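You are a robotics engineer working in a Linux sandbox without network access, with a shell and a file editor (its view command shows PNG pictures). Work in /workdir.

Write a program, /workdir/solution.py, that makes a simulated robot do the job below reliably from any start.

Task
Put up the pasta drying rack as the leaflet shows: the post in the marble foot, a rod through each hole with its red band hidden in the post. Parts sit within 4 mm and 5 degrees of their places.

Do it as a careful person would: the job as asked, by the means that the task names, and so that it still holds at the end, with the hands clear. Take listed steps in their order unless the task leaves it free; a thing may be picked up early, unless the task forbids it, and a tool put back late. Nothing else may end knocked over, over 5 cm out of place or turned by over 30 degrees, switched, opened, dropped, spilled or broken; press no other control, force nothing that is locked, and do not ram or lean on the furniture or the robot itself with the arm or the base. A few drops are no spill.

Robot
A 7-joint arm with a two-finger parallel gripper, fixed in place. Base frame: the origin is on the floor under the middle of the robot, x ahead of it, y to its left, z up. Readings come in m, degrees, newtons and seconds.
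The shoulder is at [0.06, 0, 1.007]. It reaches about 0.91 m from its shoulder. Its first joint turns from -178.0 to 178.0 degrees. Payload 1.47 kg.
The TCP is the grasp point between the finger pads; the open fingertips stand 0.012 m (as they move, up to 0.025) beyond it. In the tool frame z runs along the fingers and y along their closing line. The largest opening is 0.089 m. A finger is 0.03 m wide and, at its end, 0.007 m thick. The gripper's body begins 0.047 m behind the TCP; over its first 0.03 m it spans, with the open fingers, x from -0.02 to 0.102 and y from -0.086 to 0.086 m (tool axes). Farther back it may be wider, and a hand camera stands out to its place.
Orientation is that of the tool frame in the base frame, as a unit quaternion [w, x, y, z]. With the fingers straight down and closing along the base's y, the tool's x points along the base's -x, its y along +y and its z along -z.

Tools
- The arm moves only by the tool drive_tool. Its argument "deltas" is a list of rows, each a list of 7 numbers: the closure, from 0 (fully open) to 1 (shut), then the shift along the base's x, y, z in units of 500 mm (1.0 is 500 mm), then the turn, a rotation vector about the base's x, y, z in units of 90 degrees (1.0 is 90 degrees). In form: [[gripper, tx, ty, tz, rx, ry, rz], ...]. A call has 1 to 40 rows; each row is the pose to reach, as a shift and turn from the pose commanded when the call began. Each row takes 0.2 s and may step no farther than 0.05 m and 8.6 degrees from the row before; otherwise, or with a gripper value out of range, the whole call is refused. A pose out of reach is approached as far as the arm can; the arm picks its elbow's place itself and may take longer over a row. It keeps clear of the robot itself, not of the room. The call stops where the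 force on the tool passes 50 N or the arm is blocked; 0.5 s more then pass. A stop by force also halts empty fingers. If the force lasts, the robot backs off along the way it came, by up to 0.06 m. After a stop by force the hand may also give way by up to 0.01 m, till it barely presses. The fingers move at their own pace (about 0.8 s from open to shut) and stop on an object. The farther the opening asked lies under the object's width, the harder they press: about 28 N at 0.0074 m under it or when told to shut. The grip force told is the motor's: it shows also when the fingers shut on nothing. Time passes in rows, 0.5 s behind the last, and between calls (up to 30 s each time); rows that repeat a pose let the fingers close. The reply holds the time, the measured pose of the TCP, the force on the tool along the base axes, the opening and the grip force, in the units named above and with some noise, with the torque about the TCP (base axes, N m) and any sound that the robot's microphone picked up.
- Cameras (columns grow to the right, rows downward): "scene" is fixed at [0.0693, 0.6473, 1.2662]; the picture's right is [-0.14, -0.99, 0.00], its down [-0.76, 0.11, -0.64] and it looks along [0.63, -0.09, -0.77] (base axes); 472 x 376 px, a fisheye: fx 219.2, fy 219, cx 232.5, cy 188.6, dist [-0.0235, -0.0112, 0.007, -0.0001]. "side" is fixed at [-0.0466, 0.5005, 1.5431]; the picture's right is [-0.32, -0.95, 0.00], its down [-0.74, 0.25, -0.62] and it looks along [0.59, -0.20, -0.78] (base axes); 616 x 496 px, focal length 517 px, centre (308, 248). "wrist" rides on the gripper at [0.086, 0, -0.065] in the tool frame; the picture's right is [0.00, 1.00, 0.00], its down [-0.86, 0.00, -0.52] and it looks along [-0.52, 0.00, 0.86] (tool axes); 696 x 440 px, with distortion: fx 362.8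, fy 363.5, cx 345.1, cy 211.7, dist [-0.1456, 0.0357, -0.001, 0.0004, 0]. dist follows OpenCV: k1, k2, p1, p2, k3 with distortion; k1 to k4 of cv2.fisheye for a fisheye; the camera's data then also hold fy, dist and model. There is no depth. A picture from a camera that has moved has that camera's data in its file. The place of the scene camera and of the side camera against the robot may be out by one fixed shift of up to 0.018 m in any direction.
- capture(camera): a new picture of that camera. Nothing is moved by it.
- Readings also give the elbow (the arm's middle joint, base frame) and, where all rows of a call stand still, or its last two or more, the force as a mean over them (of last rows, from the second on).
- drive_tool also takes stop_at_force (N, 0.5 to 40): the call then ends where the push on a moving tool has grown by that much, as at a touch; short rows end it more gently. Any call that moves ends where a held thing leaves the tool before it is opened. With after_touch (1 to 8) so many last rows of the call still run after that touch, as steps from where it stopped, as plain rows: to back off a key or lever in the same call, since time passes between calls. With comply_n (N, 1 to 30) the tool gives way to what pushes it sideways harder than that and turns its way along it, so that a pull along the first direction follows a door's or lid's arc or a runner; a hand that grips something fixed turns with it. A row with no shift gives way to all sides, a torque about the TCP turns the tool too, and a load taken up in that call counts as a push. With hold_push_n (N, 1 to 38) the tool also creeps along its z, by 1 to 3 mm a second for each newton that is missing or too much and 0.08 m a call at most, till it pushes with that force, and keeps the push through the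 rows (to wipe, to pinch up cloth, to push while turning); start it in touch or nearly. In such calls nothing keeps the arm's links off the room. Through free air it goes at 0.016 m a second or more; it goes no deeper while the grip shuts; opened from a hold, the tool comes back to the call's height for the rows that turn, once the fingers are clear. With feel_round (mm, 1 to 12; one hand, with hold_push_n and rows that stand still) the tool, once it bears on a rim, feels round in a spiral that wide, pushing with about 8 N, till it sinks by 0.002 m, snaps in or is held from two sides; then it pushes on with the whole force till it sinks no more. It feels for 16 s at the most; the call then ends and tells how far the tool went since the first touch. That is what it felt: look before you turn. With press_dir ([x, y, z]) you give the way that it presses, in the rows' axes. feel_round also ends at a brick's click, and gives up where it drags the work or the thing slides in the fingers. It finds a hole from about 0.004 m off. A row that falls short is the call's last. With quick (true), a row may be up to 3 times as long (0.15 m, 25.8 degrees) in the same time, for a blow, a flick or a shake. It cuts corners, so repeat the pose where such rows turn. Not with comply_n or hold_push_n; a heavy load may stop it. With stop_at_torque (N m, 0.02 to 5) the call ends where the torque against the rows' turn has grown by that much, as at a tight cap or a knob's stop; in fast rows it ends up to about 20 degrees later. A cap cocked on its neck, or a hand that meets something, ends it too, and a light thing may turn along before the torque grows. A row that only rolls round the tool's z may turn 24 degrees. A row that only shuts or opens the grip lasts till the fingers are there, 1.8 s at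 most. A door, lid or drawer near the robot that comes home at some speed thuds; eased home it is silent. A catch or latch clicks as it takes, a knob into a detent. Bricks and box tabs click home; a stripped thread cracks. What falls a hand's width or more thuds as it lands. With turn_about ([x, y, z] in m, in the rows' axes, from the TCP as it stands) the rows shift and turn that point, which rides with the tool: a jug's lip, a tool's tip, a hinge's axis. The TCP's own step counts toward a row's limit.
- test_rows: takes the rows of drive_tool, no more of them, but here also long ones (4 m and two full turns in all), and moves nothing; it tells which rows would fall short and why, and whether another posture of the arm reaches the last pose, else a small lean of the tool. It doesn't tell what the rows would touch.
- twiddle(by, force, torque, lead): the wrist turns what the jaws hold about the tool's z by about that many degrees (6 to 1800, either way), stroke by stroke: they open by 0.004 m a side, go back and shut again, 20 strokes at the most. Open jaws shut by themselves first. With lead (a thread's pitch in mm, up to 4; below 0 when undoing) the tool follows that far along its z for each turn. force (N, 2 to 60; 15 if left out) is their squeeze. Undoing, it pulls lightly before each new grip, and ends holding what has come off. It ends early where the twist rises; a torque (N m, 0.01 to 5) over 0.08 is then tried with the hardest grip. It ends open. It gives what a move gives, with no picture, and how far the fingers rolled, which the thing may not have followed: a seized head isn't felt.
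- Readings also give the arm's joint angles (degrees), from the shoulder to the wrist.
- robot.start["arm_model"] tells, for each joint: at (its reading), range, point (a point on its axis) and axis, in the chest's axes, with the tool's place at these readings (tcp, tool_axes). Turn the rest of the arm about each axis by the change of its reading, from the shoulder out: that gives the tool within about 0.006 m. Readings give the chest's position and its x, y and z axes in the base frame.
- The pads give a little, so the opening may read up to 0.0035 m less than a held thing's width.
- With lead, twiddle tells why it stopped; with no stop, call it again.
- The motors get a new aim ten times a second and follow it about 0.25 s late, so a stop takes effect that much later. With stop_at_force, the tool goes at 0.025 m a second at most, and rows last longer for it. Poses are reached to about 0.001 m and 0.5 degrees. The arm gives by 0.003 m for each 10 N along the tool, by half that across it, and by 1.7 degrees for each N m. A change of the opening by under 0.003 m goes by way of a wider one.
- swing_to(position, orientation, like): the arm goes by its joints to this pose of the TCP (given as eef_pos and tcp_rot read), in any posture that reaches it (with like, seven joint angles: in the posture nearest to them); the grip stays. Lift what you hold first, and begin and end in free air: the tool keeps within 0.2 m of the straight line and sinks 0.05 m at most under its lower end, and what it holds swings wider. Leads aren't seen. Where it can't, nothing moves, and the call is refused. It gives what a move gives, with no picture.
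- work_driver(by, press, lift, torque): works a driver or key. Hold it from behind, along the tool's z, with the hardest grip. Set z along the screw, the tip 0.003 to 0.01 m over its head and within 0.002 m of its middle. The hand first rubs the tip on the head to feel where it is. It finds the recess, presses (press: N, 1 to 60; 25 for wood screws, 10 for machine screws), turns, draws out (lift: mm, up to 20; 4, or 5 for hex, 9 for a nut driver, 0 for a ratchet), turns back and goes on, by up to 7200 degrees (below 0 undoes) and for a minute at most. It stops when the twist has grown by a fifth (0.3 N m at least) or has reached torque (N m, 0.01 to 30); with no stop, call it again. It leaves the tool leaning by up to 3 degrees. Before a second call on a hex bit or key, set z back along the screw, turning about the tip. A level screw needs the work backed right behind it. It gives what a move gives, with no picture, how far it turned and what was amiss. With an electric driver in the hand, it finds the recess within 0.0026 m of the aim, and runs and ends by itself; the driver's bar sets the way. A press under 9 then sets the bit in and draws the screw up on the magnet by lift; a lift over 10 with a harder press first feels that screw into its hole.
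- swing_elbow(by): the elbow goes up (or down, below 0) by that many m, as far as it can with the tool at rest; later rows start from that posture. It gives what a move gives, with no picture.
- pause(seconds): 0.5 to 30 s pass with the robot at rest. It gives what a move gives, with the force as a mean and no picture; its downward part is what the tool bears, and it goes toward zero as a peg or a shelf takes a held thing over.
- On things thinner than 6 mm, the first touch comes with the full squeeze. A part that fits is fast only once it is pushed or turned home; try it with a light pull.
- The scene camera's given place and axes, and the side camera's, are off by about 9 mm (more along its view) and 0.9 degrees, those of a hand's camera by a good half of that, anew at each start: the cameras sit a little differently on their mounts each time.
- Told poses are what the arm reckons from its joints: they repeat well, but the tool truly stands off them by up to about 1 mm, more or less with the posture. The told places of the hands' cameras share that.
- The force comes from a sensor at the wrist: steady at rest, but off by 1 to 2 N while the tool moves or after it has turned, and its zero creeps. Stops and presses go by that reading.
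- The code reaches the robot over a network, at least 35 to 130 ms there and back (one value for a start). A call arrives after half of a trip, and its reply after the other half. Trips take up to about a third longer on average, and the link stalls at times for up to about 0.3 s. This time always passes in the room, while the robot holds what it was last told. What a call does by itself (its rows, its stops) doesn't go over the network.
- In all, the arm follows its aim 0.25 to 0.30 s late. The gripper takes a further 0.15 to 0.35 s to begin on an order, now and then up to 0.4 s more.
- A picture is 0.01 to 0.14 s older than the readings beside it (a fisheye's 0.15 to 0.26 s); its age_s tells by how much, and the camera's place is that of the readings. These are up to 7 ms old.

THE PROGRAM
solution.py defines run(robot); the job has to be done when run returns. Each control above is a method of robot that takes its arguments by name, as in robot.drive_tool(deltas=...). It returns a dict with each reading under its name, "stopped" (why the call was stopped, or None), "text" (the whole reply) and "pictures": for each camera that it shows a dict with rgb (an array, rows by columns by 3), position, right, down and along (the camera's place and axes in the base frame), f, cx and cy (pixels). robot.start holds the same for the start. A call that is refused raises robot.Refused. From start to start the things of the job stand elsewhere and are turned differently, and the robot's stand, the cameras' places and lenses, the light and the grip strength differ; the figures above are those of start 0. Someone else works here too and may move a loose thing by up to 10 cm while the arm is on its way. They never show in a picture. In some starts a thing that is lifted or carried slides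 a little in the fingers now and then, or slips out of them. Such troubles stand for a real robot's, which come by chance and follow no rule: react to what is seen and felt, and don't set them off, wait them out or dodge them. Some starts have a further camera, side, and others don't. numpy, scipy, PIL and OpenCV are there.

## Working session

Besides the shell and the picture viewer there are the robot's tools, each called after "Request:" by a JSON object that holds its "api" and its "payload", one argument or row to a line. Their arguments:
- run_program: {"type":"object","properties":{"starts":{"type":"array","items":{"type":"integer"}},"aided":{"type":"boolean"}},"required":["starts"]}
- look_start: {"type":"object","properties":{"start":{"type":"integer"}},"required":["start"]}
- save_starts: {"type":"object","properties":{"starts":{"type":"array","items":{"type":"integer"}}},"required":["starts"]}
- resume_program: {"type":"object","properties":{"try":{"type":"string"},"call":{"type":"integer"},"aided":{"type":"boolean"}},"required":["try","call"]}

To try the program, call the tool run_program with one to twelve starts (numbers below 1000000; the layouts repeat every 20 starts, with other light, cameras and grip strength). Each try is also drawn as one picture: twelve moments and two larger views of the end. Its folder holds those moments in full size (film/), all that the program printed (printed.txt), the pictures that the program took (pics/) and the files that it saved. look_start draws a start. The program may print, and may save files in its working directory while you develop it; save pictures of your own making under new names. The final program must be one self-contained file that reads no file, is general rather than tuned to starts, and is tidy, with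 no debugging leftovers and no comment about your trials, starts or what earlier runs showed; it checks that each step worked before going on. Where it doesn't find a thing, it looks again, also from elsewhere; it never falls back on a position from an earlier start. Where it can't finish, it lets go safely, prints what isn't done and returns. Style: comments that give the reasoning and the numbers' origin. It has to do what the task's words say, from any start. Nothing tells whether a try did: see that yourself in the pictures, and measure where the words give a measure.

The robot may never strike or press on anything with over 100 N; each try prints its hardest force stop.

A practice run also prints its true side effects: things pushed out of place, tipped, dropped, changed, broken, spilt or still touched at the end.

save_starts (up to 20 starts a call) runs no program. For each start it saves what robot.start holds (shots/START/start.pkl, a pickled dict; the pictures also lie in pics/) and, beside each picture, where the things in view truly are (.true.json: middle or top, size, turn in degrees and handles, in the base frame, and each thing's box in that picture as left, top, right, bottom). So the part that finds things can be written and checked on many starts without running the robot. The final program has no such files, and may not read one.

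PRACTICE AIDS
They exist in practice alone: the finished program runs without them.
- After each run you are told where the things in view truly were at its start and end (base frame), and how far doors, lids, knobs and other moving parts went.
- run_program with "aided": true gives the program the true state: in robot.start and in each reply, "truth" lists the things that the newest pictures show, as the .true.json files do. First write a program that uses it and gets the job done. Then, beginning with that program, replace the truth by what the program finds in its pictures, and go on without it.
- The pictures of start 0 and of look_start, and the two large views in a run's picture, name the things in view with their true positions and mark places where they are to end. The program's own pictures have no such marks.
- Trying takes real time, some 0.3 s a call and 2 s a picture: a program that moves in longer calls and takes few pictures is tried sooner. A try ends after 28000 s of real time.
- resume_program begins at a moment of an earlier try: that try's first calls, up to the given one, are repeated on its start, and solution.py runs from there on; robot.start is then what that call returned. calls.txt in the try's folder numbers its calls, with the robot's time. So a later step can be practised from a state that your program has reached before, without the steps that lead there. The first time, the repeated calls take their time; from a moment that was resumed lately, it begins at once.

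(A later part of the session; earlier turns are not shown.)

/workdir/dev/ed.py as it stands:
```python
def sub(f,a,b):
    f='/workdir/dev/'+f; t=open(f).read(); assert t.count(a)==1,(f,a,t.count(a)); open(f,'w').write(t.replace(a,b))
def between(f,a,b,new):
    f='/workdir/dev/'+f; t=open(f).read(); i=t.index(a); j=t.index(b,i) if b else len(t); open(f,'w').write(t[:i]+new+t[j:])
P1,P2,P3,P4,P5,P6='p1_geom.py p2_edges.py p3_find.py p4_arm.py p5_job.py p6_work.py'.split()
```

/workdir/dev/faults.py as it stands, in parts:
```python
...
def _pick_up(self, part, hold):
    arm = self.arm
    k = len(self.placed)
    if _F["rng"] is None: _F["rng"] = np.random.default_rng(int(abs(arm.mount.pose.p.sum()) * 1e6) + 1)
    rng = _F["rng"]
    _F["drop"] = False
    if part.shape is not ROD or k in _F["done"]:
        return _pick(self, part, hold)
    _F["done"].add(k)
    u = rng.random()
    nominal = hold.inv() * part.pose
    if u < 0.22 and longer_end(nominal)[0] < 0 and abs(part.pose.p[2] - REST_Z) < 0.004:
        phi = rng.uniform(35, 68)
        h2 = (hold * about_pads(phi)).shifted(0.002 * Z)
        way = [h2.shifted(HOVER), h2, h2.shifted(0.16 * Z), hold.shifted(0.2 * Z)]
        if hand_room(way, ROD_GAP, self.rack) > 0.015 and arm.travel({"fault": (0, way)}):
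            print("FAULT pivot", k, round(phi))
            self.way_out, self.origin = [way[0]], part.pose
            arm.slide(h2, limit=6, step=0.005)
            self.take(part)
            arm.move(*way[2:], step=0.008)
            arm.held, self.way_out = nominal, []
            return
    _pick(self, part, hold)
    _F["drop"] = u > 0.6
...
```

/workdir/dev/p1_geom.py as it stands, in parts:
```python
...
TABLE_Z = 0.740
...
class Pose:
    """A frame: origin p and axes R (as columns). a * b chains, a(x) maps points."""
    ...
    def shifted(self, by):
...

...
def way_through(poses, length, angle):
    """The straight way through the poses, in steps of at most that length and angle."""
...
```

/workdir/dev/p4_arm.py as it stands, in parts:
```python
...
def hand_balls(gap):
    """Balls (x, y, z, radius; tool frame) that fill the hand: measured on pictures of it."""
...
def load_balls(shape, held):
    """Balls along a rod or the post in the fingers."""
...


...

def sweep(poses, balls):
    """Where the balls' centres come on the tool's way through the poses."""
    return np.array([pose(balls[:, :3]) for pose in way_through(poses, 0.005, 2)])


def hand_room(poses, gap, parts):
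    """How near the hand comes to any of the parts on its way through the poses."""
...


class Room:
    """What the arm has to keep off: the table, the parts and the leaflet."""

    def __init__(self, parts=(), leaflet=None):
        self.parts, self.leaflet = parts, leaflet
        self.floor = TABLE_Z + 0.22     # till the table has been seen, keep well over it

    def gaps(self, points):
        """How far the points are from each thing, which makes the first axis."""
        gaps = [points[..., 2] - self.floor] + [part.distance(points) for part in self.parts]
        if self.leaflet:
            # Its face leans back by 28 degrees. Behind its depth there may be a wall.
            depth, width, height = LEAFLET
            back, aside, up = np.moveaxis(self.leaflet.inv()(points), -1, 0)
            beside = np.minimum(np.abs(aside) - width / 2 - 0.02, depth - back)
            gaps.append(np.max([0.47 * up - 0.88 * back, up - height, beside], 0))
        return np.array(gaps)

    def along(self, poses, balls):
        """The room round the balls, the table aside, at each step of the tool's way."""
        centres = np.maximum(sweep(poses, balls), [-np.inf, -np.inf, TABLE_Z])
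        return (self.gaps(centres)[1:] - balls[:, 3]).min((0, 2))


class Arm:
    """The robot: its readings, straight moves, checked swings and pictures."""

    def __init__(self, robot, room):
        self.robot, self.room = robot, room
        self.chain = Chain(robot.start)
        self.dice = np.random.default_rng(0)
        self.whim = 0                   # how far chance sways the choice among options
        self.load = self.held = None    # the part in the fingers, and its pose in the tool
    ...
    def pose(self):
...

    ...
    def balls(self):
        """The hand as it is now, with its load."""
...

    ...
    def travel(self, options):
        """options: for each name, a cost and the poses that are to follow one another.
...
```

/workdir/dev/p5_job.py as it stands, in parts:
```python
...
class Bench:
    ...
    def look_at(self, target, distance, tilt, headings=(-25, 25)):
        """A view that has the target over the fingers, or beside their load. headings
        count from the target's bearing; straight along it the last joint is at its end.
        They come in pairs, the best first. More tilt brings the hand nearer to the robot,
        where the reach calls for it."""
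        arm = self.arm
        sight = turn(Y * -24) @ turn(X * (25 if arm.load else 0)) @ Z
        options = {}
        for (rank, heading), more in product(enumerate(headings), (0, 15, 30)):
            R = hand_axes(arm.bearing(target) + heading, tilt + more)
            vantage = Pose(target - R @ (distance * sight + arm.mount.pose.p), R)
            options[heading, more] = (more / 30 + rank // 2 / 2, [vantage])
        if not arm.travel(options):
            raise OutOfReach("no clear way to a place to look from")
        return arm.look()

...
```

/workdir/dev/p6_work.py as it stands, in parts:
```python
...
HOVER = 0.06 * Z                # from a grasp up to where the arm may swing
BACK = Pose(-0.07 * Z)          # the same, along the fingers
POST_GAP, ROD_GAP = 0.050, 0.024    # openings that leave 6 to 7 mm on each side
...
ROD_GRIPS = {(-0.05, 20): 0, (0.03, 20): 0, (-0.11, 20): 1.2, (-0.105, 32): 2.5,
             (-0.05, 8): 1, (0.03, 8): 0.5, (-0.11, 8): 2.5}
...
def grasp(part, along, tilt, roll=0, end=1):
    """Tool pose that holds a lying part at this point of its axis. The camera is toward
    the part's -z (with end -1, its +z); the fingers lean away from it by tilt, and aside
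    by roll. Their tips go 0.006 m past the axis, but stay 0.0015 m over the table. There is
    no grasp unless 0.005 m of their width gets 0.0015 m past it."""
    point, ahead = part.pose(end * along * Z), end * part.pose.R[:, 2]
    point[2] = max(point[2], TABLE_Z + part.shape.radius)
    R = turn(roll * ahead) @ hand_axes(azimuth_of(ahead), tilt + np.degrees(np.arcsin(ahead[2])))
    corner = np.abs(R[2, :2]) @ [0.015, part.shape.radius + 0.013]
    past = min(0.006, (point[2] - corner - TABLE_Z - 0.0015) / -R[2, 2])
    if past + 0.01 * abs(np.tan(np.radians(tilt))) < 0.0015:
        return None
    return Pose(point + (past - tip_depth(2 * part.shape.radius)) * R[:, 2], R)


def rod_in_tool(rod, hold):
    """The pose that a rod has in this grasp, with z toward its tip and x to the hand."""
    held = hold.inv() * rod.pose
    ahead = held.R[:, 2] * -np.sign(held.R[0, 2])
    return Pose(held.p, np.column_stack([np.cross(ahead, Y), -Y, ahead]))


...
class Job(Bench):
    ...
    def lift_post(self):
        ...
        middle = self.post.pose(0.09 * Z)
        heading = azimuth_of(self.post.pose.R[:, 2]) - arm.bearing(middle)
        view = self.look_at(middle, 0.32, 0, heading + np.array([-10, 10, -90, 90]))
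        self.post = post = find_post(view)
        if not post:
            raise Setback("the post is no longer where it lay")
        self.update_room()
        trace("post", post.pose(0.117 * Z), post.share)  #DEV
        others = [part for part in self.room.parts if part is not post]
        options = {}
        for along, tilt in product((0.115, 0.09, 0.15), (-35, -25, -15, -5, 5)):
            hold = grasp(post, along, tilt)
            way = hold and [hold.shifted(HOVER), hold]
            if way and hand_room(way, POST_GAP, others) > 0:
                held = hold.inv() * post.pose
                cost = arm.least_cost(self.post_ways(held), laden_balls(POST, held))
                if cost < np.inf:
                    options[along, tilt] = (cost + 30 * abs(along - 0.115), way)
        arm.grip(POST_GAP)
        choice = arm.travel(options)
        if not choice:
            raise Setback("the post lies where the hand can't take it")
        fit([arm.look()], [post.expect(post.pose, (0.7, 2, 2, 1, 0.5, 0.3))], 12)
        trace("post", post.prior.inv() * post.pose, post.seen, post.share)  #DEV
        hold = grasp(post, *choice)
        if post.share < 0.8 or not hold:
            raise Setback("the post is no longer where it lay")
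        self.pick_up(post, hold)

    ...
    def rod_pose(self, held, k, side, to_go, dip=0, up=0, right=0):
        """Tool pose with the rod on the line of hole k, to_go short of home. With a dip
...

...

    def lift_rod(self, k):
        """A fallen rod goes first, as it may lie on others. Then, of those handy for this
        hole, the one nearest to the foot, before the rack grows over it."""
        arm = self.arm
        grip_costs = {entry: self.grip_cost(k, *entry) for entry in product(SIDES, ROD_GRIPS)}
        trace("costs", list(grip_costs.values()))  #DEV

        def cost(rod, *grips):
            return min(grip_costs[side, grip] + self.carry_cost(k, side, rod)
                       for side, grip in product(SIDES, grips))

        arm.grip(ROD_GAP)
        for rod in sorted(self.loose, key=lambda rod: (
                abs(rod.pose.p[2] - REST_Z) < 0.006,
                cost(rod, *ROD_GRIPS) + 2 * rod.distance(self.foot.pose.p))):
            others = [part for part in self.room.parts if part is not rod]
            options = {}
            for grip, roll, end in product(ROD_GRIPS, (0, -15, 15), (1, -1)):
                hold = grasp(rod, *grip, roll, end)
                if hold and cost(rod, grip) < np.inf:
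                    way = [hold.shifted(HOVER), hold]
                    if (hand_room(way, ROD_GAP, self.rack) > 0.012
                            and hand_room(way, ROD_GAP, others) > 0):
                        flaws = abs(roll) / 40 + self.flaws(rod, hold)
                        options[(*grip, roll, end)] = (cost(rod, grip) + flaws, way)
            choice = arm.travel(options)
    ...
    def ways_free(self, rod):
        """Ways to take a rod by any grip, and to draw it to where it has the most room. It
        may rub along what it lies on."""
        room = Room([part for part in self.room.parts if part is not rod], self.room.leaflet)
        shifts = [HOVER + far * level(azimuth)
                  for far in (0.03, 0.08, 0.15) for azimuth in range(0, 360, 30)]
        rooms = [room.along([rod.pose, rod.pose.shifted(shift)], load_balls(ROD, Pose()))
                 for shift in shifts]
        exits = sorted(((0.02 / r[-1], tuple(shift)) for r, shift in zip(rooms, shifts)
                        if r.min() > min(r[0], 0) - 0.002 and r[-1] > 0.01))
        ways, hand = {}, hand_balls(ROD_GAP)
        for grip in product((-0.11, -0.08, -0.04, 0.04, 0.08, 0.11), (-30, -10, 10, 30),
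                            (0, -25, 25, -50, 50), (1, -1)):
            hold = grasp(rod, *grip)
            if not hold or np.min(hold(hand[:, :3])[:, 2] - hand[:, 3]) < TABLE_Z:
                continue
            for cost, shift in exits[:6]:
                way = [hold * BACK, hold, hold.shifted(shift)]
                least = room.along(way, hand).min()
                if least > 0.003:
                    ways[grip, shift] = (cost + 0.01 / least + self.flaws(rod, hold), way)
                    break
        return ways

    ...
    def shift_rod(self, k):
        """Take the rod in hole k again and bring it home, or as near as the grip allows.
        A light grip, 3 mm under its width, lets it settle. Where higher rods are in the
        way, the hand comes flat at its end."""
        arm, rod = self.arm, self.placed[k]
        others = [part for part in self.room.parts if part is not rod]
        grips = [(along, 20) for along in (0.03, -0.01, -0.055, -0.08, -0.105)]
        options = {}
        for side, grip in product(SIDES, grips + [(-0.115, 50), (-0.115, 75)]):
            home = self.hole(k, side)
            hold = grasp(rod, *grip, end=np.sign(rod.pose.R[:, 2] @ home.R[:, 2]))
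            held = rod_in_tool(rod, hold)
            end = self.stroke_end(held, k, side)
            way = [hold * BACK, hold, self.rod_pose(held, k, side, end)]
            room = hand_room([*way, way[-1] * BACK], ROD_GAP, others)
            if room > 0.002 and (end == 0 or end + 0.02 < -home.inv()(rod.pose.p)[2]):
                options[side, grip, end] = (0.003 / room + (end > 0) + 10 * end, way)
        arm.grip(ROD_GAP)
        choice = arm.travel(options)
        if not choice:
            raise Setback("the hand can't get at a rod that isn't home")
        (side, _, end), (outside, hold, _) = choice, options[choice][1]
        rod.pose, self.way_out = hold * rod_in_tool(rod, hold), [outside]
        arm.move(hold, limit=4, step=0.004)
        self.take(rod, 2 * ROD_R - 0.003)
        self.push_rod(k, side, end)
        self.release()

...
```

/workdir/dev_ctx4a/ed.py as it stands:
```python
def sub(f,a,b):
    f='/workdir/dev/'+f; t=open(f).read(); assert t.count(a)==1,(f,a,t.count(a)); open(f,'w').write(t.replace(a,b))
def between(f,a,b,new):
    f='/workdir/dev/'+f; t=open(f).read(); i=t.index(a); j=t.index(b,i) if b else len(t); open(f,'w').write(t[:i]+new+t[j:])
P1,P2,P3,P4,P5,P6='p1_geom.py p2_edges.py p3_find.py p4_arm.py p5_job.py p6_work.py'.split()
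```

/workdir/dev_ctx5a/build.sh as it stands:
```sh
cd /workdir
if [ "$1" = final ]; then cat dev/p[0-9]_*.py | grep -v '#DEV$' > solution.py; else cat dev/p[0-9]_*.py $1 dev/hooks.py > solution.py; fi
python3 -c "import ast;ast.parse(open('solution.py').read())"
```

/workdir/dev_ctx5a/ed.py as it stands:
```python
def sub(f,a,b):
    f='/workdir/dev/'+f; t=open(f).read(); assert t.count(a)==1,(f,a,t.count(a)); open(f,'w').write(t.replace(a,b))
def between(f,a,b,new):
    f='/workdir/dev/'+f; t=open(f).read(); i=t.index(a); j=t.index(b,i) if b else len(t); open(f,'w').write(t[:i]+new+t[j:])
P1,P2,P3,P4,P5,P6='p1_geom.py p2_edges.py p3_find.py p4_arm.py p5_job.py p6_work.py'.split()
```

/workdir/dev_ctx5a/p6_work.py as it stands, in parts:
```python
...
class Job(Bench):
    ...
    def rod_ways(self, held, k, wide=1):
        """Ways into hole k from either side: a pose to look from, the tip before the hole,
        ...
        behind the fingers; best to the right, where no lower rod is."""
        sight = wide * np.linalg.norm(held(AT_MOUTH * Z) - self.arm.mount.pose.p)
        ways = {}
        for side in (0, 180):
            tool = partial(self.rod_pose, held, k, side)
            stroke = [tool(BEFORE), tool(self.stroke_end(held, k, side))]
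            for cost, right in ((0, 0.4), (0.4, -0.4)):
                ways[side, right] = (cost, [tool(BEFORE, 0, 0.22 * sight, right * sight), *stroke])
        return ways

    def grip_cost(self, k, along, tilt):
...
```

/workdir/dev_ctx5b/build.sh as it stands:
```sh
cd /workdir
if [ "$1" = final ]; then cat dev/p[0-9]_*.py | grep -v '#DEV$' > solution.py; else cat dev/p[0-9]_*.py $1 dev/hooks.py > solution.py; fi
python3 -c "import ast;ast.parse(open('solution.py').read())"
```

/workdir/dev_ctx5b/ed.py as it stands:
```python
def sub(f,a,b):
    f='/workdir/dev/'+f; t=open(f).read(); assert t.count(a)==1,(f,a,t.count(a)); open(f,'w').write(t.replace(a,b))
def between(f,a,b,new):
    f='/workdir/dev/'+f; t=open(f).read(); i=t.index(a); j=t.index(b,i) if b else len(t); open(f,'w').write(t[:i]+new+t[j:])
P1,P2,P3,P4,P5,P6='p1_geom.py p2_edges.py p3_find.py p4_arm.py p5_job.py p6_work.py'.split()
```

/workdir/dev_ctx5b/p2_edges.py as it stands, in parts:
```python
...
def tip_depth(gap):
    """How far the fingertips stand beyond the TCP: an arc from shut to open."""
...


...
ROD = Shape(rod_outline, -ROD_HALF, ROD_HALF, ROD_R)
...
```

```bash
cd /workdir; cat > /tmp/e.py <<'EOF'
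from ed import *
between(P4,'def sweep(poses','class Room:','')
between(P4,'    def along(self','class Arm:','''    def without(self, part):
        return Room([other for other in self.parts if other is not part], self.leaflet)

    def along(self, poses, balls):
        """The room round the balls, the table aside, at each step of a way through poses."""
        centres = np.array([pose(balls[:, :3]) for pose in way_through(poses, 0.005, 2)])
        centres[..., 2] = np.maximum(centres[..., 2], TABLE_Z)
        return (self.gaps(centres)[1:] - balls[:, 3]).min((0, 2), initial=1)

    def for_hand(self, poses, gap):
        """How near the hand comes to any of the things on such a way."""
        return self.along(poses, hand_balls(gap)).min()


''')
sub(P5,'''            options[heading, more] = (more / 30 + rank // 2 / 2, [vantage])
''','''            if self.room.along([vantage], arm.balls())[0] > 0.025:
                options[heading, more] = (more / 30 + rank // 2 / 2, [vantage])
''')
sub(P6,'''        others = [part for part in self.room.parts if part is not post]
        options = {}
''','''        options = {}
''')
sub(P6,'hand_room(way, POST_GAP, others) > 0','self.room.without(post).for_hand(way, POST_GAP) > 0')
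sub(P6,'''if hand_room(
            [self.rod_pose(held, k, side, to_go)], ROD_GAP, [self.post]) > 0.006)''','''if Room([self.post]).for_hand(
            [self.rod_pose(held, k, side, to_go)], ROD_GAP) > 0.006)''')
sub(P6,'''        arm, rod = self.arm, self.placed[k]
        others = [part for part in self.room.parts if part is not rod]
''','''        arm, rod = self.arm, self.placed[k]
''')
sub(P6,'hand_room([*way, way[-1] * BACK], ROD_GAP, others)','self.room.without(rod).for_hand([*way, way[-1] * BACK], ROD_GAP)')
between(P6,'''            others = [part for part in self.room.parts if part is not rod]
            options = {}
            for grip, roll''','''            choice = arm.travel(options)
            if choice:
                self.pick_up''','''            options = {grip: (cost(rod, grip[:2]) + flaws, way)
                       for grip, (flaws, way) in self.ways_up(rod).items()
                       if cost(rod, grip[:2]) < np.inf}
''')
sub(P6,'''    def lift_rod(self, k):''','''    def ways_up(self, rod):
        """Ways to take a rod by a grip for a hole, if it can be lifted straight up."""
        rack, others, ways = Room(self.rack), self.room.without(rod), {}
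        if rack.along([rod.pose, rod.pose.shifted(HOVER)], load_balls(ROD, Pose())).min() < 0.01:
            return ways
        for grip, roll, end in product(ROD_GRIPS, (0, -15, 15), (1, -1)):
            hold = grasp(rod, *grip, roll, end)
            way = hold and [hold.shifted(HOVER), hold]
            if way and rack.for_hand(way, ROD_GAP) > 0.012 and others.for_hand(way, ROD_GAP) > 0:
                ways[(*grip, roll, end)] = (abs(roll) / 40 + self.flaws(rod, hold), way)
        return ways

    def lift_rod(self, k):''')
sub(P6,'room = Room([part for part in self.room.parts if part is not rod], self.room.leaflet)','room = self.room.without(rod)')
between(P6,'        ways, hand = {}, hand_balls(ROD_GAP)','                if least > 0.003:','''        ways = {}
        for grip in product((-0.11, -0.08, -0.04, 0.04, 0.08), (-30, -10, 10, 30),
                            (0, -25, 25, -50, 50), (1, -1)):
            hold = grasp(rod, *grip)
            for cost, shift in exits[:8] if hold else []:
                way = [hold * BACK, hold, hold.shifted(shift)]
                least = room.for_hand(way, ROD_GAP)
''')
between(P6,'    if past + 0.01 * abs','def rod_in_tool','''    hold = Pose(point + (past - tip_depth(2 * part.shape.radius)) * R[:, 2], R)
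    body = [ball for ball in hand_balls(2 * part.shape.radius) if ball[2] < 0]
    clear = all(hold(ball[:3])[2] - ball[3] > TABLE_Z + 0.003 for ball in body)
    return hold if clear and past + 0.01 * abs(np.tan(np.radians(tilt))) > 0.0015 else None


''')
sub(P6,'''    no grasp unless 0.005 m of their width gets 0.0015 m past it."""''','''    no grasp unless 0.005 m of their width gets 0.0015 m past it, and the hand is off the
    table."""''')
sub(P6,"/ -R[2, 2])","/ max(-R[2, 2], 0.01))")
EOF
cd dev; PYTHONPATH=.:$PYTHONPATH python3 /tmp/e.py; cd ..; grep -n hand_room dev/p*.py; sed -i 's/hand_room(way, ROD_GAP, self.rack)/Room(self.rack, self.room.leaflet).for_hand(way, ROD_GAP)/' dev/faults.py
(python3 dev/resc.py 16 > /tmp/a.txt 2>&1 & python3 dev/resc.py 0 > /tmp/b.txt 2>&1; wait); cat /tmp/a.txt /tmp/b.txt | grep -v "flat.*\[(\|foot.*\[("
```

```text
16 lean 6 [-4.  8.  7.] 50 ['rescue 57', (0.08, -10, 50, -1)] 7s
16 fan 6 [-1.  7. 13.] 9 ['rescue 23', (-0.04, -10, 50, 1)] 6s
16 lean 4 [-8.  9.  8.] 57 ['rescue 66', (-0.11, 30, 25, -1)] 8s
16 fan 5 [-1. -4. 13.] 25 ['rescue 0'] 2s
16 lean 7 [  3. -12.   9.] 60 ['rescue 88', (-0.11, -30, 0, 1)] 9s
16 fan 5 [10. -9. 16.] 18 ['rescue 86', (0.08, -10, 25, 1)] 9s
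0 lean 6 [-3. -7.  6.] 44 ['rescue 20', (-0.11, -30, -25, 1)] 4s
0 fan 6 [  4. -12.  15.] 18 ['rescue 125', (-0.11, -10, -25, 1)] 8s
0 flat 2 [10. -6. -3.] 0 ['rescue 16'] 2s
0 lean 4 [-10.  -3.   6.] 39 ['rescue 41', (-0.11, -10, 0, 1)] 5s
0 fan 3 [ 5. -7. 15.] 23 ['rescue 97', (-0.11, -10, -25, 1)] 7s
0 lean 5 [-3. 10.  8.] 55 ['rescue 71', (-0.11, 30, 25, -1)] 7s
0 fan 7 [  1. -10.  12.] 24 ['rescue 58', (-0.11, -10, 50, 1)] 6s
0 flat 6 [11.  6. -3.] 0 ['rescue 2'] 2s
```

```bash
cd /workdir; (python3 dev/sim.py 0 1 2 3 4 5 > /tmp/a.txt 2>&1 & python3 dev/sim.py 9 12 13 16 18 19 > /tmp/b.txt 2>&1; wait); cat /tmp/a.txt /tmp/b.txt | grep -v ^left | cut -c1-110; sed -i 's/u > 0.6/u > 0.5/' dev/faults.py; sh dev/build.sh dev/faults.py
```

```text
== start 0 8 rods The rack is up.
   calls 242 deg 5945 {1: 22, 'max': 2.8, 2: 19, (0.03, True): 7, 'pieces': 21.0, 'over': 1.8, 'off': 0.0, (0.
== start 1 8 rods The rack is up.
   calls 248 deg 3690 {1: 31, 'max': 2.25, 2: 13, (0.03, True): 8, 'pieces': 21.0, 'over': 0.5, 'off': 0.0} cp
== start 2 8 rods The rack is up.
   calls 234 deg 4222 {1: 27, 'max': 2.47, 2: 12, (0.03, True): 7, 'pieces': 28.0, 'over': 0.0, 'off': 0.6, (0
== start 3 8 rods Setback: a rod doesn't stay in the middle.
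The rack is up.
   calls 300 deg 6595 {1: 33, 'max': 2.67, 2: 19, (0.03, True): 7, 'pieces': 25.0, 'over': 1.8, 'off': 0.0, (0
== start 4 8 rods The rack is up.
   calls 231 deg 4817 {1: 18, 'max': 1.91, 2: 17, (0.03, True): 8, 3: 3, 'pieces': 27.0, 'over': 0.4, 'off': 0
== start 5 8 rods The rack is up.
   calls 305 deg 7472 {1: 32, 'max': 2.08, 2: 21, (0.018, True): 1, 'pieces': 26.0, 'over': 1.7, 'off': 0.0, (
== start 9 8 rods The rack is up.
   calls 235 deg 5229 {1: 19, 'max': 2.8, 2: 19, (0.03, True): 7, 'pieces': 21.0, 'over': 0.4, 'off': 0.0, (0.
== start 12 8 rods The rack is up.
   calls 264 deg 4113 {1: 26, 'max': 2.16, 2: 18, (0.03, True): 7, 3: 2, 'pieces': 23.0, 'over': 1.6, 'off': 0
== start 13 8 rods The rack is up.
   calls 256 deg 5878 {1: 25, 'max': 3.54, 2: 19, (0.03, True): 5, 'pieces': 24.0, 'over': 1.6, 'off': 0.0, (0
== start 16 8 rods The rack is up.
   calls 269 deg 3872 {1: 30, 'max': 2.26, 2: 18, (0.03, True): 8, 'pieces': 21.0, 'over': 1.3, 'off': 0.0} cp
== start 18 8 rods The rack is up.
   calls 263 deg 6993 {1: 23, 'max': 4.42, 2: 20, (0.03, True): 7, 'pieces': 32.0, 'over': 0.0, 'off': 0.0, (0
== start 19 8 rods The rack is up.
   calls 236 deg 4200 {1: 29, 'max': 3.57, 2: 13, (0.03, True): 7, 'pieces': 19.0, 'over': 0.0, 'off': 0.0, (0
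```

Request:
{"api": "run_program", "payload": {
  "starts": [36,25,23,24,26,28,31,38]
}}

```text
start 36: the program ran to its end; ended at 1249 s after 605 calls; force stops 0; side effects: none; picture: runs/018_start36/film.png
truly, at the start (base frame, m): rack post middle [0.412, -0.395, 0.758], turned -90.0 degrees; drying rod middle [0.375, 0.259, 0.758], turned -68.0 degrees; drying rod middle [0.392, 0.217, 0.758], turned -68.0 degrees; drying rod middle [0.409, 0.176, 0.758], turned -68.0 degrees; drying rod middle [0.426, 0.134, 0.758], turned -68.0 degrees; drying rod middle [0.393, -0.192, 0.758], turned -92.0 degrees; drying rod middle [0.392, -0.237, 0.758], turned -92.0 degrees; drying rod middle [0.39, -0.282, 0.758], turned -92.0 degrees; drying rod middle [0.388, -0.327, 0.758], turned -92.0 degrees; marble foot middle [0.465, -0.04, 0.756], turned -90.0 degrees; leaflet middle [0.718, -0.004, 0.873], turned -90.0 degrees; rod rest middle [0.401, 0.195, 0.748], turned -68.0 degrees; rod rest middle [0.391, -0.26, 0.748], turned -92.0 degrees
truly, at the end (base frame, m): rack post middle [0.465, -0.04, 0.889], turned 90.0 degrees; drying rod middle [0.465, -0.041, 1.009], turned -22.0 degrees; drying rod middle [0.466, -0.042, 0.895], turned 22.0 degrees; drying rod middle [0.465, -0.041, 0.914], turned 45.0 degrees; drying rod middle [0.465, -0.042, 0.876], turned 0.0 degrees; drying rod middle [0.465, -0.04, 0.933], turned -112.0 degrees; drying rod middle [0.463, -0.04, 0.952], turned -89.0 degrees; drying rod middle [0.465, -0.04, 0.971], turned 113.0 degrees; drying rod middle [0.465, -0.04, 0.99], turned 135.0 degrees; leaflet middle [0.732, -0.006, 0.873], turned -90.0 degrees; marble foot middle [0.465, -0.04, 0.756], turned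 -90.0 degrees; rod rest middle [0.4, 0.195, 0.748], turned -68.0 degrees
#66 FAULT drop 1 [0.339 0.12  0.947]
#68 Setback: the part has left the fingers.
#126 FAULT pivot 1 58
#134 Setback: the part sits askew in the fingers.
#195 Setback: the fingers didn't get down to the part.
#345 FAULT pivot 5 54
#353 Setback: the part sits askew in the fingers.
#388 Setback: the fingers missed the part.
#419 Setback: the fingers didn't get down to the part.
#485 FAULT drop 0.35 [ 0.382 -0.289  0.95 ]
#487 Setback: the part has left the fingers.
#512 Setback: the fingers didn't get down to the part.
#605 The rack is up.
#605 real 2187 cpu 247 pics 133

start 25: the program ran to its end; ended at 1050 s after 529 calls; force stops 0; side effects: none; picture: runs/018_start25/film.png
truly, at the start (base frame, m): rack post middle [0.606, 0.118, 0.758], turned -45.0 degrees; drying rod middle [0.222, 0.676, 0.758], turned -49.0 degrees; drying rod middle [0.251, 0.642, 0.758], turned -49.0 degrees; drying rod middle [0.281, 0.609, 0.758], turned -49.0 degrees; drying rod middle [0.311, 0.575, 0.758], turned -49.0 degrees; drying rod middle [0.461, 0.269, 0.758], turned -44.0 degrees; drying rod middle [0.494, 0.238, 0.758], turned -44.0 degrees; drying rod middle [0.526, 0.207, 0.758], turned -44.0 degrees; drying rod middle [0.558, 0.175, 0.758], turned -44.0 degrees; rod rest middle [0.511, 0.221, 0.748], turned -44.0 degrees; marble foot middle [0.392, 0.407, 0.756], turned -45.0 degrees; leaflet middle [0.616, 0.504, 0.873], turned -47.0 degrees
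truly, at the end (base frame, m): rack post middle [0.392, 0.406, 0.889], turned -45.0 degrees; drying rod middle [0.392, 0.406, 1.009], turned 22.0 degrees; drying rod middle [0.392, 0.406, 0.914], turned 90.0 degrees; drying rod middle [0.393, 0.406, 0.895], turned -112.0 degrees; drying rod middle [0.393, 0.406, 0.876], turned -136.0 degrees; drying rod middle [0.393, 0.406, 0.933], turned -67.0 degrees; drying rod middle [0.393, 0.407, 0.952], turned 135.0 degrees; drying rod middle [0.392, 0.407, 0.971], turned 158.0 degrees; drying rod middle [0.393, 0.406, 0.99], turned -180.0 degrees; marble foot middle [0.392, 0.407, 0.756], turned -45.0 degrees; rod rest middle [0.511, 0.221, 0.748], turned -44.0 degrees; leaflet middle [0.616, 0.504, 0.873], turned -47.0 degrees
#97 FAULT drop 0.72 [0.19  0.402 1.129]
#99 Setback: the part has left the fingers.
#153 FAULT drop 1 [0.232 0.284 0.982]
#155 Setback: the part has left the fingers.
#211 FAULT drop 0.77 [0.472 0.245 1.094]
#213 Setback: the part has left the fingers.
#276 FAULT drop 0.51 [0.449 0.188 0.951]
#278 Setback: the part has left the fingers.
#338 FAULT drop 1 [0.445 0.213 1.039]
#340 Setback: the part has left the fingers.
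#362 Setback: the fingers didn't get down to the part.
#465 FAULT drop 0.83 [0.243 0.558 1.024]
#467 Setback: the part has left the fingers.
#529 The rack is up.
#529 real 1864 cpu 165 pics 114

start 23: the program ran to its end; ended at 1412 s after 675 calls; force stops 0; side effects: none; picture: runs/018_start23/film.png
truly, at the start (base frame, m): rack post middle [0.462, -0.545, 0.758], turned -90.0 degrees; drying rod middle [0.46, 0.121, 0.758], turned -97.0 degrees; drying rod middle [0.454, 0.077, 0.758], turned -97.0 degrees; drying rod middle [0.448, 0.032, 0.758], turned -97.0 degrees; drying rod middle [0.442, -0.013, 0.758], turned -97.0 degrees; drying rod middle [0.479, -0.313, 0.758], turned -93.0 degrees; drying rod middle [0.477, -0.358, 0.758], turned -93.0 degrees; drying rod middle [0.474, -0.403, 0.758], turned -93.0 degrees; drying rod middle [0.471, -0.448, 0.758], turned -93.0 degrees; marble foot middle [0.515, -0.19, 0.756], turned -90.0 degrees; rod rest middle [0.475, -0.382, 0.748], turned -93.0 degrees; leaflet middle [0.79, -0.241, 0.873], turned -92.0 degrees; rod rest middle [0.451, 0.053, 0.748], turned -97.0 degrees
truly, at the end (base frame, m): rack post middle [0.515, -0.189, 0.889], turned -90.0 degrees; drying rod middle [0.515, -0.19, 0.933], turned 68.0 degrees; drying rod middle [0.516, -0.19, 0.914], turned -135.0 degrees; drying rod middle [0.515, -0.189, 0.876], turned 2.0 degrees; drying rod middle [0.516, -0.191, 0.895], turned -157.0 degrees; drying rod middle [0.515, -0.19, 0.952], turned -89.0 degrees; drying rod middle [0.515, -0.19, 0.971], turned -67.0 degrees; drying rod middle [0.514, -0.19, 0.99], turned -45.0 degrees; drying rod middle [0.515, -0.189, 1.009], turned 158.0 degrees; marble foot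 middle [0.515, -0.19, 0.756], turned -90.0 degrees; rod rest middle [0.451, 0.054, 0.748], turned -97.0 degrees
#66 FAULT drop 1 [ 0.389 -0.032  0.946]
#68 Setback: the part has left the fingers.
#128 Setback: the rod is no longer where it lay.
#163 FAULT drop 0.67 [ 0.303 -0.107  0.919]
#165 Setback: the part has left the fingers.
#229 FAULT drop 0.11 [0.442 0.025 0.863]
#231 Setback: the part has left the fingers.
#283 FAULT pivot 3 54
#297 Setback: the part sits askew in the fingers.
#336 Setback: the fingers didn't get down to the part.
#440 FAULT drop 0.92 [ 0.427 -0.352  1.084]
#442 Setback: the part has left the fingers.
#540 FAULT drop 0.61 [ 0.42  -0.441  1.069]
#542 Setback: the part has left the fingers.
#612 FAULT drop 1 [ 0.339 -0.29   1.078]
#614 Setback: the part has left the fingers.
#675 The rack is up.
#675 real 2365 cpu 251 pics 142

start 24: the program ran to its end; ended at 1242 s after 585 calls; force stops 0; side effects: none; picture: runs/018_start24/film.png
truly, at the start (base frame, m): rack post middle [0.677, 0.118, 0.758], turned -45.0 degrees; drying rod middle [0.184, 0.574, 0.758], turned -29.0 degrees; drying rod middle [0.223, 0.552, 0.758], turned -29.0 degrees; drying rod middle [0.263, 0.53, 0.758], turned -29.0 degrees; drying rod middle [0.302, 0.509, 0.758], turned -29.0 degrees; drying rod middle [0.532, 0.245, 0.758], turned -44.0 degrees; drying rod middle [0.564, 0.213, 0.758], turned -44.0 degrees; drying rod middle [0.596, 0.182, 0.758], turned -44.0 degrees; drying rod middle [0.628, 0.15, 0.758], turned -44.0 degrees; marble foot middle [0.463, 0.407, 0.756], turned -45.0 degrees; rod rest middle [0.244, 0.541, 0.748], turned -29.0 degrees; rod rest middle [0.581, 0.197, 0.748], turned -44.0 degrees; leaflet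 middle [0.558, 0.631, 0.873], turned -45.0 degrees
truly, at the end (base frame, m): rack post middle [0.463, 0.407, 0.889], turned -45.0 degrees; drying rod middle [0.465, 0.407, 0.933], turned -66.0 degrees; drying rod middle [0.464, 0.407, 0.914], turned -90.0 degrees; drying rod middle [0.464, 0.407, 0.895], turned -113.0 degrees; drying rod middle [0.463, 0.407, 0.876], turned 48.0 degrees; drying rod middle [0.464, 0.408, 0.952], turned -45.0 degrees; drying rod middle [0.463, 0.406, 0.971], turned -22.0 degrees; drying rod middle [0.463, 0.406, 0.99], turned -180.0 degrees; drying rod middle [0.463, 0.407, 1.009], turned -157.0 degrees; marble foot middle [0.463, 0.407, 0.756], turned -45.0 degrees; rod rest middle [0.244, 0.541, 0.748], turned -29.0 degrees
#66 FAULT drop 0.22 [0.32  0.53  0.862]
#68 Setback: the part has left the fingers.
#122 FAULT drop 0.51 [0.222 0.485 1.027]
#124 Setback: the part has left the fingers.
#204 FAULT pivot 3 50
#212 Setback: the part sits askew in the fingers.
#240 Setback: the fingers didn't get down to the part.
#326 FAULT drop 0.98 [0.516 0.214 1.036]
#328 Setback: the part has left the fingers.
#350 Setback: the fingers didn't get down to the part.
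#450 FAULT pivot 7 35
#480 Setback: the rod isn't in its hole.
#512 Setback: a rod had to be moved first.
#585 The rack is up.
#585 real 2123 cpu 186 pics 126

start 26: the program ran to its end; ended at 767 s after 367 calls; force stops 0; side effects: none; picture: runs/018_start26/film.png
truly, at the start (base frame, m): rack post middle [0.677, 0.189, 0.758], turned -45.0 degrees; drying rod middle [0.214, 0.658, 0.758], turned -32.0 degrees; drying rod middle [0.252, 0.634, 0.758], turned -32.0 degrees; drying rod middle [0.29, 0.61, 0.758], turned -32.0 degrees; drying rod middle [0.328, 0.586, 0.758], turned -32.0 degrees; drying rod middle [0.54, 0.353, 0.758], turned -35.0 degrees; drying rod middle [0.577, 0.327, 0.758], turned -35.0 degrees; drying rod middle [0.614, 0.301, 0.758], turned -35.0 degrees; drying rod middle [0.65, 0.275, 0.758], turned -35.0 degrees; rod rest middle [0.596, 0.314, 0.748], turned -35.0 degrees
truly, at the end (base frame, m): rack post middle [0.463, 0.477, 0.889], turned -45.0 degrees; drying rod middle [0.463, 0.477, 1.009], turned 23.0 degrees; drying rod middle [0.464, 0.477, 0.933], turned -67.0 degrees; drying rod middle [0.464, 0.478, 0.895], turned -112.0 degrees; drying rod middle [0.464, 0.478, 0.914], turned 90.0 degrees; drying rod middle [0.463, 0.478, 0.876], turned 45.0 degrees; drying rod middle [0.464, 0.479, 0.952], turned 135.0 degrees; drying rod middle [0.463, 0.478, 0.971], turned -22.0 degrees; drying rod middle [0.463, 0.477, 0.99], turned 0.0 degrees; marble foot middle [0.463, 0.477, 0.756], turned -45.0 degrees; rod rest middle [0.596, 0.314, 0.748], turned -35.0 degrees
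#98 FAULT drop 0.37 [0.223 0.504 1.01 ]
#100 Setback: the part has left the fingers.
#221 FAULT drop 0.4 [0.538 0.293 0.998]
#223 Setback: the part has left the fingers.
#367 The rack is up.
#367 real 1312 cpu 98 pics 79

start 28: the program ran to its end; ended at 1869 s after 895 calls; force stops 0; side effects: none; picture: runs/018_start28/film.png
truly, at the start (base frame, m): rack post middle [0.462, -0.395, 0.758], turned -90.0 degrees; drying rod middle [0.41, 0.246, 0.758], turned -96.0 degrees; drying rod middle [0.405, 0.202, 0.758], turned -96.0 degrees; drying rod middle [0.4, 0.157, 0.758], turned -96.0 degrees; drying rod middle [0.396, 0.112, 0.758], turned -96.0 degrees; drying rod middle [0.408, -0.197, 0.758], turned -88.0 degrees; drying rod middle [0.41, -0.242, 0.758], turned -88.0 degrees; drying rod middle [0.412, -0.286, 0.758], turned -88.0 degrees; drying rod middle [0.413, -0.331, 0.758], turned -88.0 degrees; rod rest middle [0.411, -0.265, 0.748], turned -88.0 degrees; marble foot middle [0.515, -0.04, 0.756], turned -90.0 degrees; leaflet middle [0.761, -0.036, 0.873], turned -102.0 degrees; rod rest middle [0.403, 0.178, 0.748], turned -96.0 degrees
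truly, at the end (base frame, m): rack post middle [0.509, -0.052, 0.889], turned 100.0 degrees; drying rod middle [0.509, -0.053, 0.99], turned 145.0 degrees; drying rod middle [0.509, -0.053, 0.933], turned 77.0 degrees; drying rod middle [0.509, -0.052, 0.895], turned 32.0 degrees; drying rod middle [0.509, -0.052, 0.914], turned -126.0 degrees; drying rod middle [0.509, -0.053, 0.876], turned -171.0 degrees; drying rod middle [0.509, -0.053, 0.952], turned 100.0 degrees; drying rod middle [0.509, -0.052, 0.971], turned -58.0 degrees; drying rod middle [0.508, -0.052, 1.009], turned -13.0 degrees; marble foot middle [0.509, -0.052, 0.756], turned -80.0 degrees; rod rest middle [0.403, 0.178, 0.748], turned -96.0 degrees
#108 FAULT drop 1 [0.34  0.061 0.963]
#110 Setback: the part has left the fingers.
#159 Setback: the rod is no longer where it lay.
#196 FAULT drop 0.83 [ 0.316 -0.005  0.962]
#198 Setback: the part has left the fingers.
#251 FAULT pivot 3 37
#259 Setback: the part sits askew in the fingers.
#399 FAULT drop 1 [ 0.415 -0.215  1.039]
#401 Setback: the part has left the fingers.
#455 FAULT pivot 6 61
#463 Setback: the part sits askew in the fingers.
#571 Setback: no rod lies where the hand can take it.
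#628 Setback: no rod lies where the hand can take it.
#691 Setback: the fingers didn't get down to the part.
#782 Setback: a move fell short.
#895 The rack is up.
#895 real 2981 cpu 309 pics 194

start 31: the program ran to its end; ended at 1583 s after 787 calls; force stops 0; side effects: dt rod0 on the floor; picture: runs/018_start31/film.png
truly, at the start (base frame, m): rack post middle [0.712, 0.012, 0.758], turned -45.0 degrees; drying rod middle [0.218, 0.443, 0.758], turned -38.0 degrees; drying rod middle [0.253, 0.416, 0.758], turned -38.0 degrees; drying rod middle [0.289, 0.388, 0.758], turned -38.0 degrees; drying rod middle [0.324, 0.36, 0.758], turned -38.0 degrees; drying rod middle [0.551, 0.147, 0.758], turned -30.0 degrees; drying rod middle [0.59, 0.124, 0.758], turned -30.0 degrees; drying rod middle [0.629, 0.101, 0.758], turned -30.0 degrees; drying rod middle [0.668, 0.078, 0.758], turned -30.0 degrees; rod rest middle [0.61, 0.112, 0.748], turned -30.0 degrees
truly, at the end (base frame, m): rack post middle [0.499, 0.301, 0.889], turned -45.0 degrees; drying rod middle [0.122, 0.297, 0.006], turned 38.0 degrees; drying rod middle [0.499, 0.301, 0.914], turned -90.0 degrees; drying rod middle [0.498, 0.301, 0.895], turned 68.0 degrees; drying rod middle [0.499, 0.301, 0.876], turned 46.0 degrees; drying rod middle [0.498, 0.3, 0.933], turned -68.0 degrees; drying rod middle [0.498, 0.3, 0.952], turned -45.0 degrees; drying rod middle [0.499, 0.3, 0.971], turned -22.0 degrees; drying rod middle [0.499, 0.301, 0.99], turned 0.0 degrees; rod rest middle [0.611, 0.113, 0.748], turned -31.0 degrees; marble foot middle [0.499, 0.301, 0.756], turned -45.0 degrees
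#61 FAULT pivot 0 62
#64 Setback: the part has left the fingers.
#136 FAULT pivot 1 35
#168 Setback: the rod doesn't find its hole.
#271 FAULT drop 0.75 [0.346 0.211 0.986]
#273 Setback: the part has left the fingers.
#361 FAULT drop 0.82 [0.517 0.091 1.005]
#363 Setback: the part has left the fingers.
#436 FAULT pivot 5 36
#442 Setback: the part sits askew in the fingers.
#546 FAULT pivot 7 47
#557 Setback: the part sits askew in the fingers.
#609 Setback: no rod lies where the hand can take it.
#654 Setback: no rod lies where the hand can take it.
#702 Setback: no rod lies where the hand can take it.
#749 Setback: no rod lies where the hand can take it.
#786 Setback: no rod lies where the hand can take it.
#787 Not done: hole 8 has no rod.
#787 real 2464 cpu 216 pics 179

start 38: the program ran to its end; ended at 1192 s after 577 calls; force stops 0; side effects: none; picture: runs/018_start38/film.png
truly, at the start (base frame, m): rack post middle [0.783, 0.082, 0.758], turned -45.0 degrees; drying rod middle [0.271, 0.513, 0.758], turned -18.0 degrees; drying rod middle [0.314, 0.5, 0.758], turned -18.0 degrees; drying rod middle [0.357, 0.486, 0.758], turned -18.0 degrees; drying rod middle [0.4, 0.472, 0.758], turned -18.0 degrees; drying rod middle [0.633, 0.244, 0.758], turned -39.0 degrees; drying rod middle [0.668, 0.215, 0.758], turned -39.0 degrees; drying rod middle [0.703, 0.187, 0.758], turned -39.0 degrees; drying rod middle [0.738, 0.159, 0.758], turned -39.0 degrees; rod rest middle [0.336, 0.493, 0.748], turned -18.0 degrees; marble foot middle [0.569, 0.371, 0.756], turned -45.0 degrees
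truly, at the end (base frame, m): rack post middle [0.569, 0.372, 0.889], turned -45.0 degrees; drying rod middle [0.569, 0.371, 0.933], turned 113.0 degrees; drying rod middle [0.57, 0.371, 0.914], turned 91.0 degrees; drying rod middle [0.57, 0.372, 0.895], turned -112.0 degrees; drying rod middle [0.57, 0.371, 0.876], turned -134.0 degrees; drying rod middle [0.569, 0.372, 0.952], turned -43.0 degrees; drying rod middle [0.57, 0.371, 0.971], turned -22.0 degrees; drying rod middle [0.57, 0.371, 0.99], turned 1.0 degrees; drying rod middle [0.57, 0.372, 1.009], turned -157.0 degrees; marble foot middle [0.569, 0.371, 0.756], turned -45.0 degrees; rod rest middle [0.337, 0.492, 0.748], turned -18.0 degrees
#76 FAULT drop 1 [0.368 0.395 0.944]
#78 Setback: the part has left the fingers.
#140 FAULT drop 0.51 [0.294 0.355 1.014]
#142 Setback: the part has left the fingers.
#211 FAULT pivot 2 51
#221 Setback: the part sits askew in the fingers.
#332 FAULT drop 1 [0.545 0.17  1.021]
#334 Setback: the part has left the fingers.
#356 Setback: the fingers didn't get down to the part.
#499 FAULT drop 1 [0.517 0.178 1.078]
#501 Setback: the part has left the fingers.
#577 The rack is up.
#577 real 1926 cpu 162 pics 121
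```

```bash
cd /workdir; cp -r dev dev_ctx6a; awk -F'[# ]' '$2>=455 && $2<=830' runs/018_start28/trace.txt | grep -v 'sits\|costs\|travel \[-*[0-9.]* [0-9]*\]\| post <\|route\|REFUSED' | cut -c1-150 | head -60
```

```text
#455 !! FAULT pivot 6 61
#458 travel [0 0.4] 0.52 [-25 0 -19 102 20 79 85] 2
#463 held <-20.8 0.7 3.1 | -0.28 -15.57 -0.04> 63 0.4603 0.0116
#464 travel [<412.0 -286.8 740.0 | 1.65 -89.99 1.65> 0.03 0] 1.06 [-25 29 -3 90 -30 117 -30] 2
#468 stopped: stopped in row 38: limit [-0.2, 0.1, -0.4]
#495 confirm [328 -209.5 1022] [-0.7285 0.6391 0.2469] 3 170 0.2118
#521 confirm [531.2 -230.2 1007] [0.685 0.0602 -0.726] 3 23 0.3913
#530 confirm [501.1 -181 951.5] [0.5061 0.675 -0.5368] 3 86 0.3023
#534 survey <515.3 -40.1 771.7 | -0.00 0.00 0.10> <667.3 -12.7 740.0 | 0.00 0.00 -11.04> 1 [0.5159 -0.0394 0.8889]
#534 travel [-0.05 20 0 1] 1.69 [24 22 2 108 10 66 26] 1
#537 rod <0.1 -1.5 -0.0 | -0.16 0.02 -0.00> 0.7581 67 1
#542 held <0.7 -0.3 -0.9 | -0.03 -0.09 0.00> 63 0.9365 0.0116
#542 travel [0 0.4] 1.28 [-23 0 -21 101 20 79 85] 2
#547 held <0.1 -0.0 -0.1 | 0.01 -0.07 0.00> 63 0.9524 0.0116
#550 held <0.0 -0.2 -0.0 | 0.13 0.00 -0.00> 63 1 0.0116
#550 on line [-0.9361 0.9882 160]
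#553 pushed 6 <1.4 -0.4 0.4 | 0.10 -2.94 -0.03> [-0.2 -0.1 -0.1]
#556 held <0.2 -0.1 0.1 | 0.03 0.21 -0.00> 18 0.85 0.0116
#556 on line [-1.196 -0.5507 -0.1864]
#561 travel [0 [-0.105 20] 0] 0.3 [-15 -24 -13 125 14 72 103] 1
#565 pushed 6 <0.5 0.4 -0.2 | -0.11 0.37 0.17> [0.1 0.1 -0]
#571 !! Setback: no rod lies where the hand can take it.
#615 confirm [543.3 -231.6 1022] [0.8465 0.3105 -0.4325] 3 13 0.15
#624 confirm [502.1 -181.2 955.2] [0.3614 0.5253 -0.7704] 3 43 0.2326
#628 survey <515.3 -40.1 771.7 | -0.00 0.00 0.10> <668.9 -20.2 740.0 | 0.00 0.00 -11.04> 0 [0.5157 -0.0391 0.8887]
#628 !! Setback: no rod lies where the hand can take it.
#673 confirm [536.4 -228.2 1023] [0.8722 0.1704 -0.4585] 3 15 0.25
#687 confirm [415.1 -286.5 870.1] [-0.0008 0.0002 -1] 3 219 0.9589
#687 survey <515.3 -40.1 771.7 | -0.00 0.00 0.10> <667.3 -12.7 740.0 | 0.00 0.00 -11.04> 1 [0.5158 -0.0395 0.8883]
#687 travel [-0.05 20 0 1] 2.01 [-37 -24 -14 156 107 37 -134] 1
#690 rod <-0.0 -1.2 -1.0 | -0.22 0.06 -0.00> 0.8711 76 0.9737
#691 stopped: stopped in row 20: the arm was blocked (forearm on something outside) [-0.2, 0.2, 0.0]
#691 !! Setback: the fingers didn't get down to the part.
#718 confirm [538.5 -349.7 756.6] [-0.8988 0.4298 0.0868] 3 228 1
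#718 survey <508.1 -52.6 772.0 | -0.00 0.00 -0.00> <712.8 -41.2 740.0 | 0.00 0.00 -2.69> 1 [0.5096 -0.0525 0.8886]
#721 travel [0 [-0.115 50] 0] 1.21 [69 9 -36 120 -39 76 -50] 2
#726 pushed 0 <1.1 -0.3 0.3 | 0.07 3.05 -0.03> [0.1 0.2 0.4]
#736 travel [180 [-0.105 20] 0] 0.8 [-28 39 5 58 9 99 35] 1
#740 pushed 1 <0.9 0.3 0.4 | 0.19 -2.83 0.20> [-0.4 -0.2 -0.3]
#749 travel [0 [-0.115 75] 0] 2.43 [46 -31 8 171 -76 73 -41] 2
#754 pushed 2 <0.6 0.1 0.0 | 0.04 2.90 0.20> [-0.2 0.1 0.3]
#764 travel [0 [-0.105 20] 0] 3.3 [19 -45 -16 149 -21 57 -151] 1
#768 pushed 3 <1.3 0.2 0.3 | -0.13 3.17 -0.22> [0 0.2 0.4]
#777 travel [0 [-0.115 50] 0] 4.83 [-56 -78 19 172 64 66 107] 1
#778 travel [0 [-0.115 50] 0] 4.94 [117 80 -158 171 67 71 104] 2
#780 travel [0 [-0.115 50] 0] 5.2 [-84 -90 28 170 77 93 98] 1
#782 !! Setback: a move fell short.
#793 survey <508.1 -52.6 772.0 | -0.00 0.00 -0.00> <715.8 -41.3 740.0 | 0.00 0.00 -2.69> 1 [0.509 -0.0525 0.8889]
#796 travel [0 [-0.115 50] 0] 5.27 [-61 -78 20 171 67 70 102] 1
#797 travel [0 [-0.115 50] 0] 5.42 [104 83 -153 170 73 83 98] 2
#802 pushed 4 <1.4 0.3 12.6 | 0.10 2.75 0.01> [0.1 -0.2 0.1]
#809 travel [0 [-0.115 50] 0] 6.36 [-63 -77 16 172 65 72 97] 1
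#810 travel [0 [-0.115 50] 0] 6.36 [115 78 -163 172 66 72 97] 2
#812 travel [0 [-0.115 50] 0] 7.18 [-38 -75 1 175 48 52 110] 1
#813 travel [0 [-0.115 50] 0] 7.47 [-13 -41 -32 152 -148 -36 -76] 2
#818 pushed 4 <1.2 0.8 -0.1 | -0.06 3.05 0.27> [0.5 -0.1 0.6]
#828 travel [0 [-0.115 50] 0] 3.51 [-30 -41 -14 153 42 59 87] 2
```

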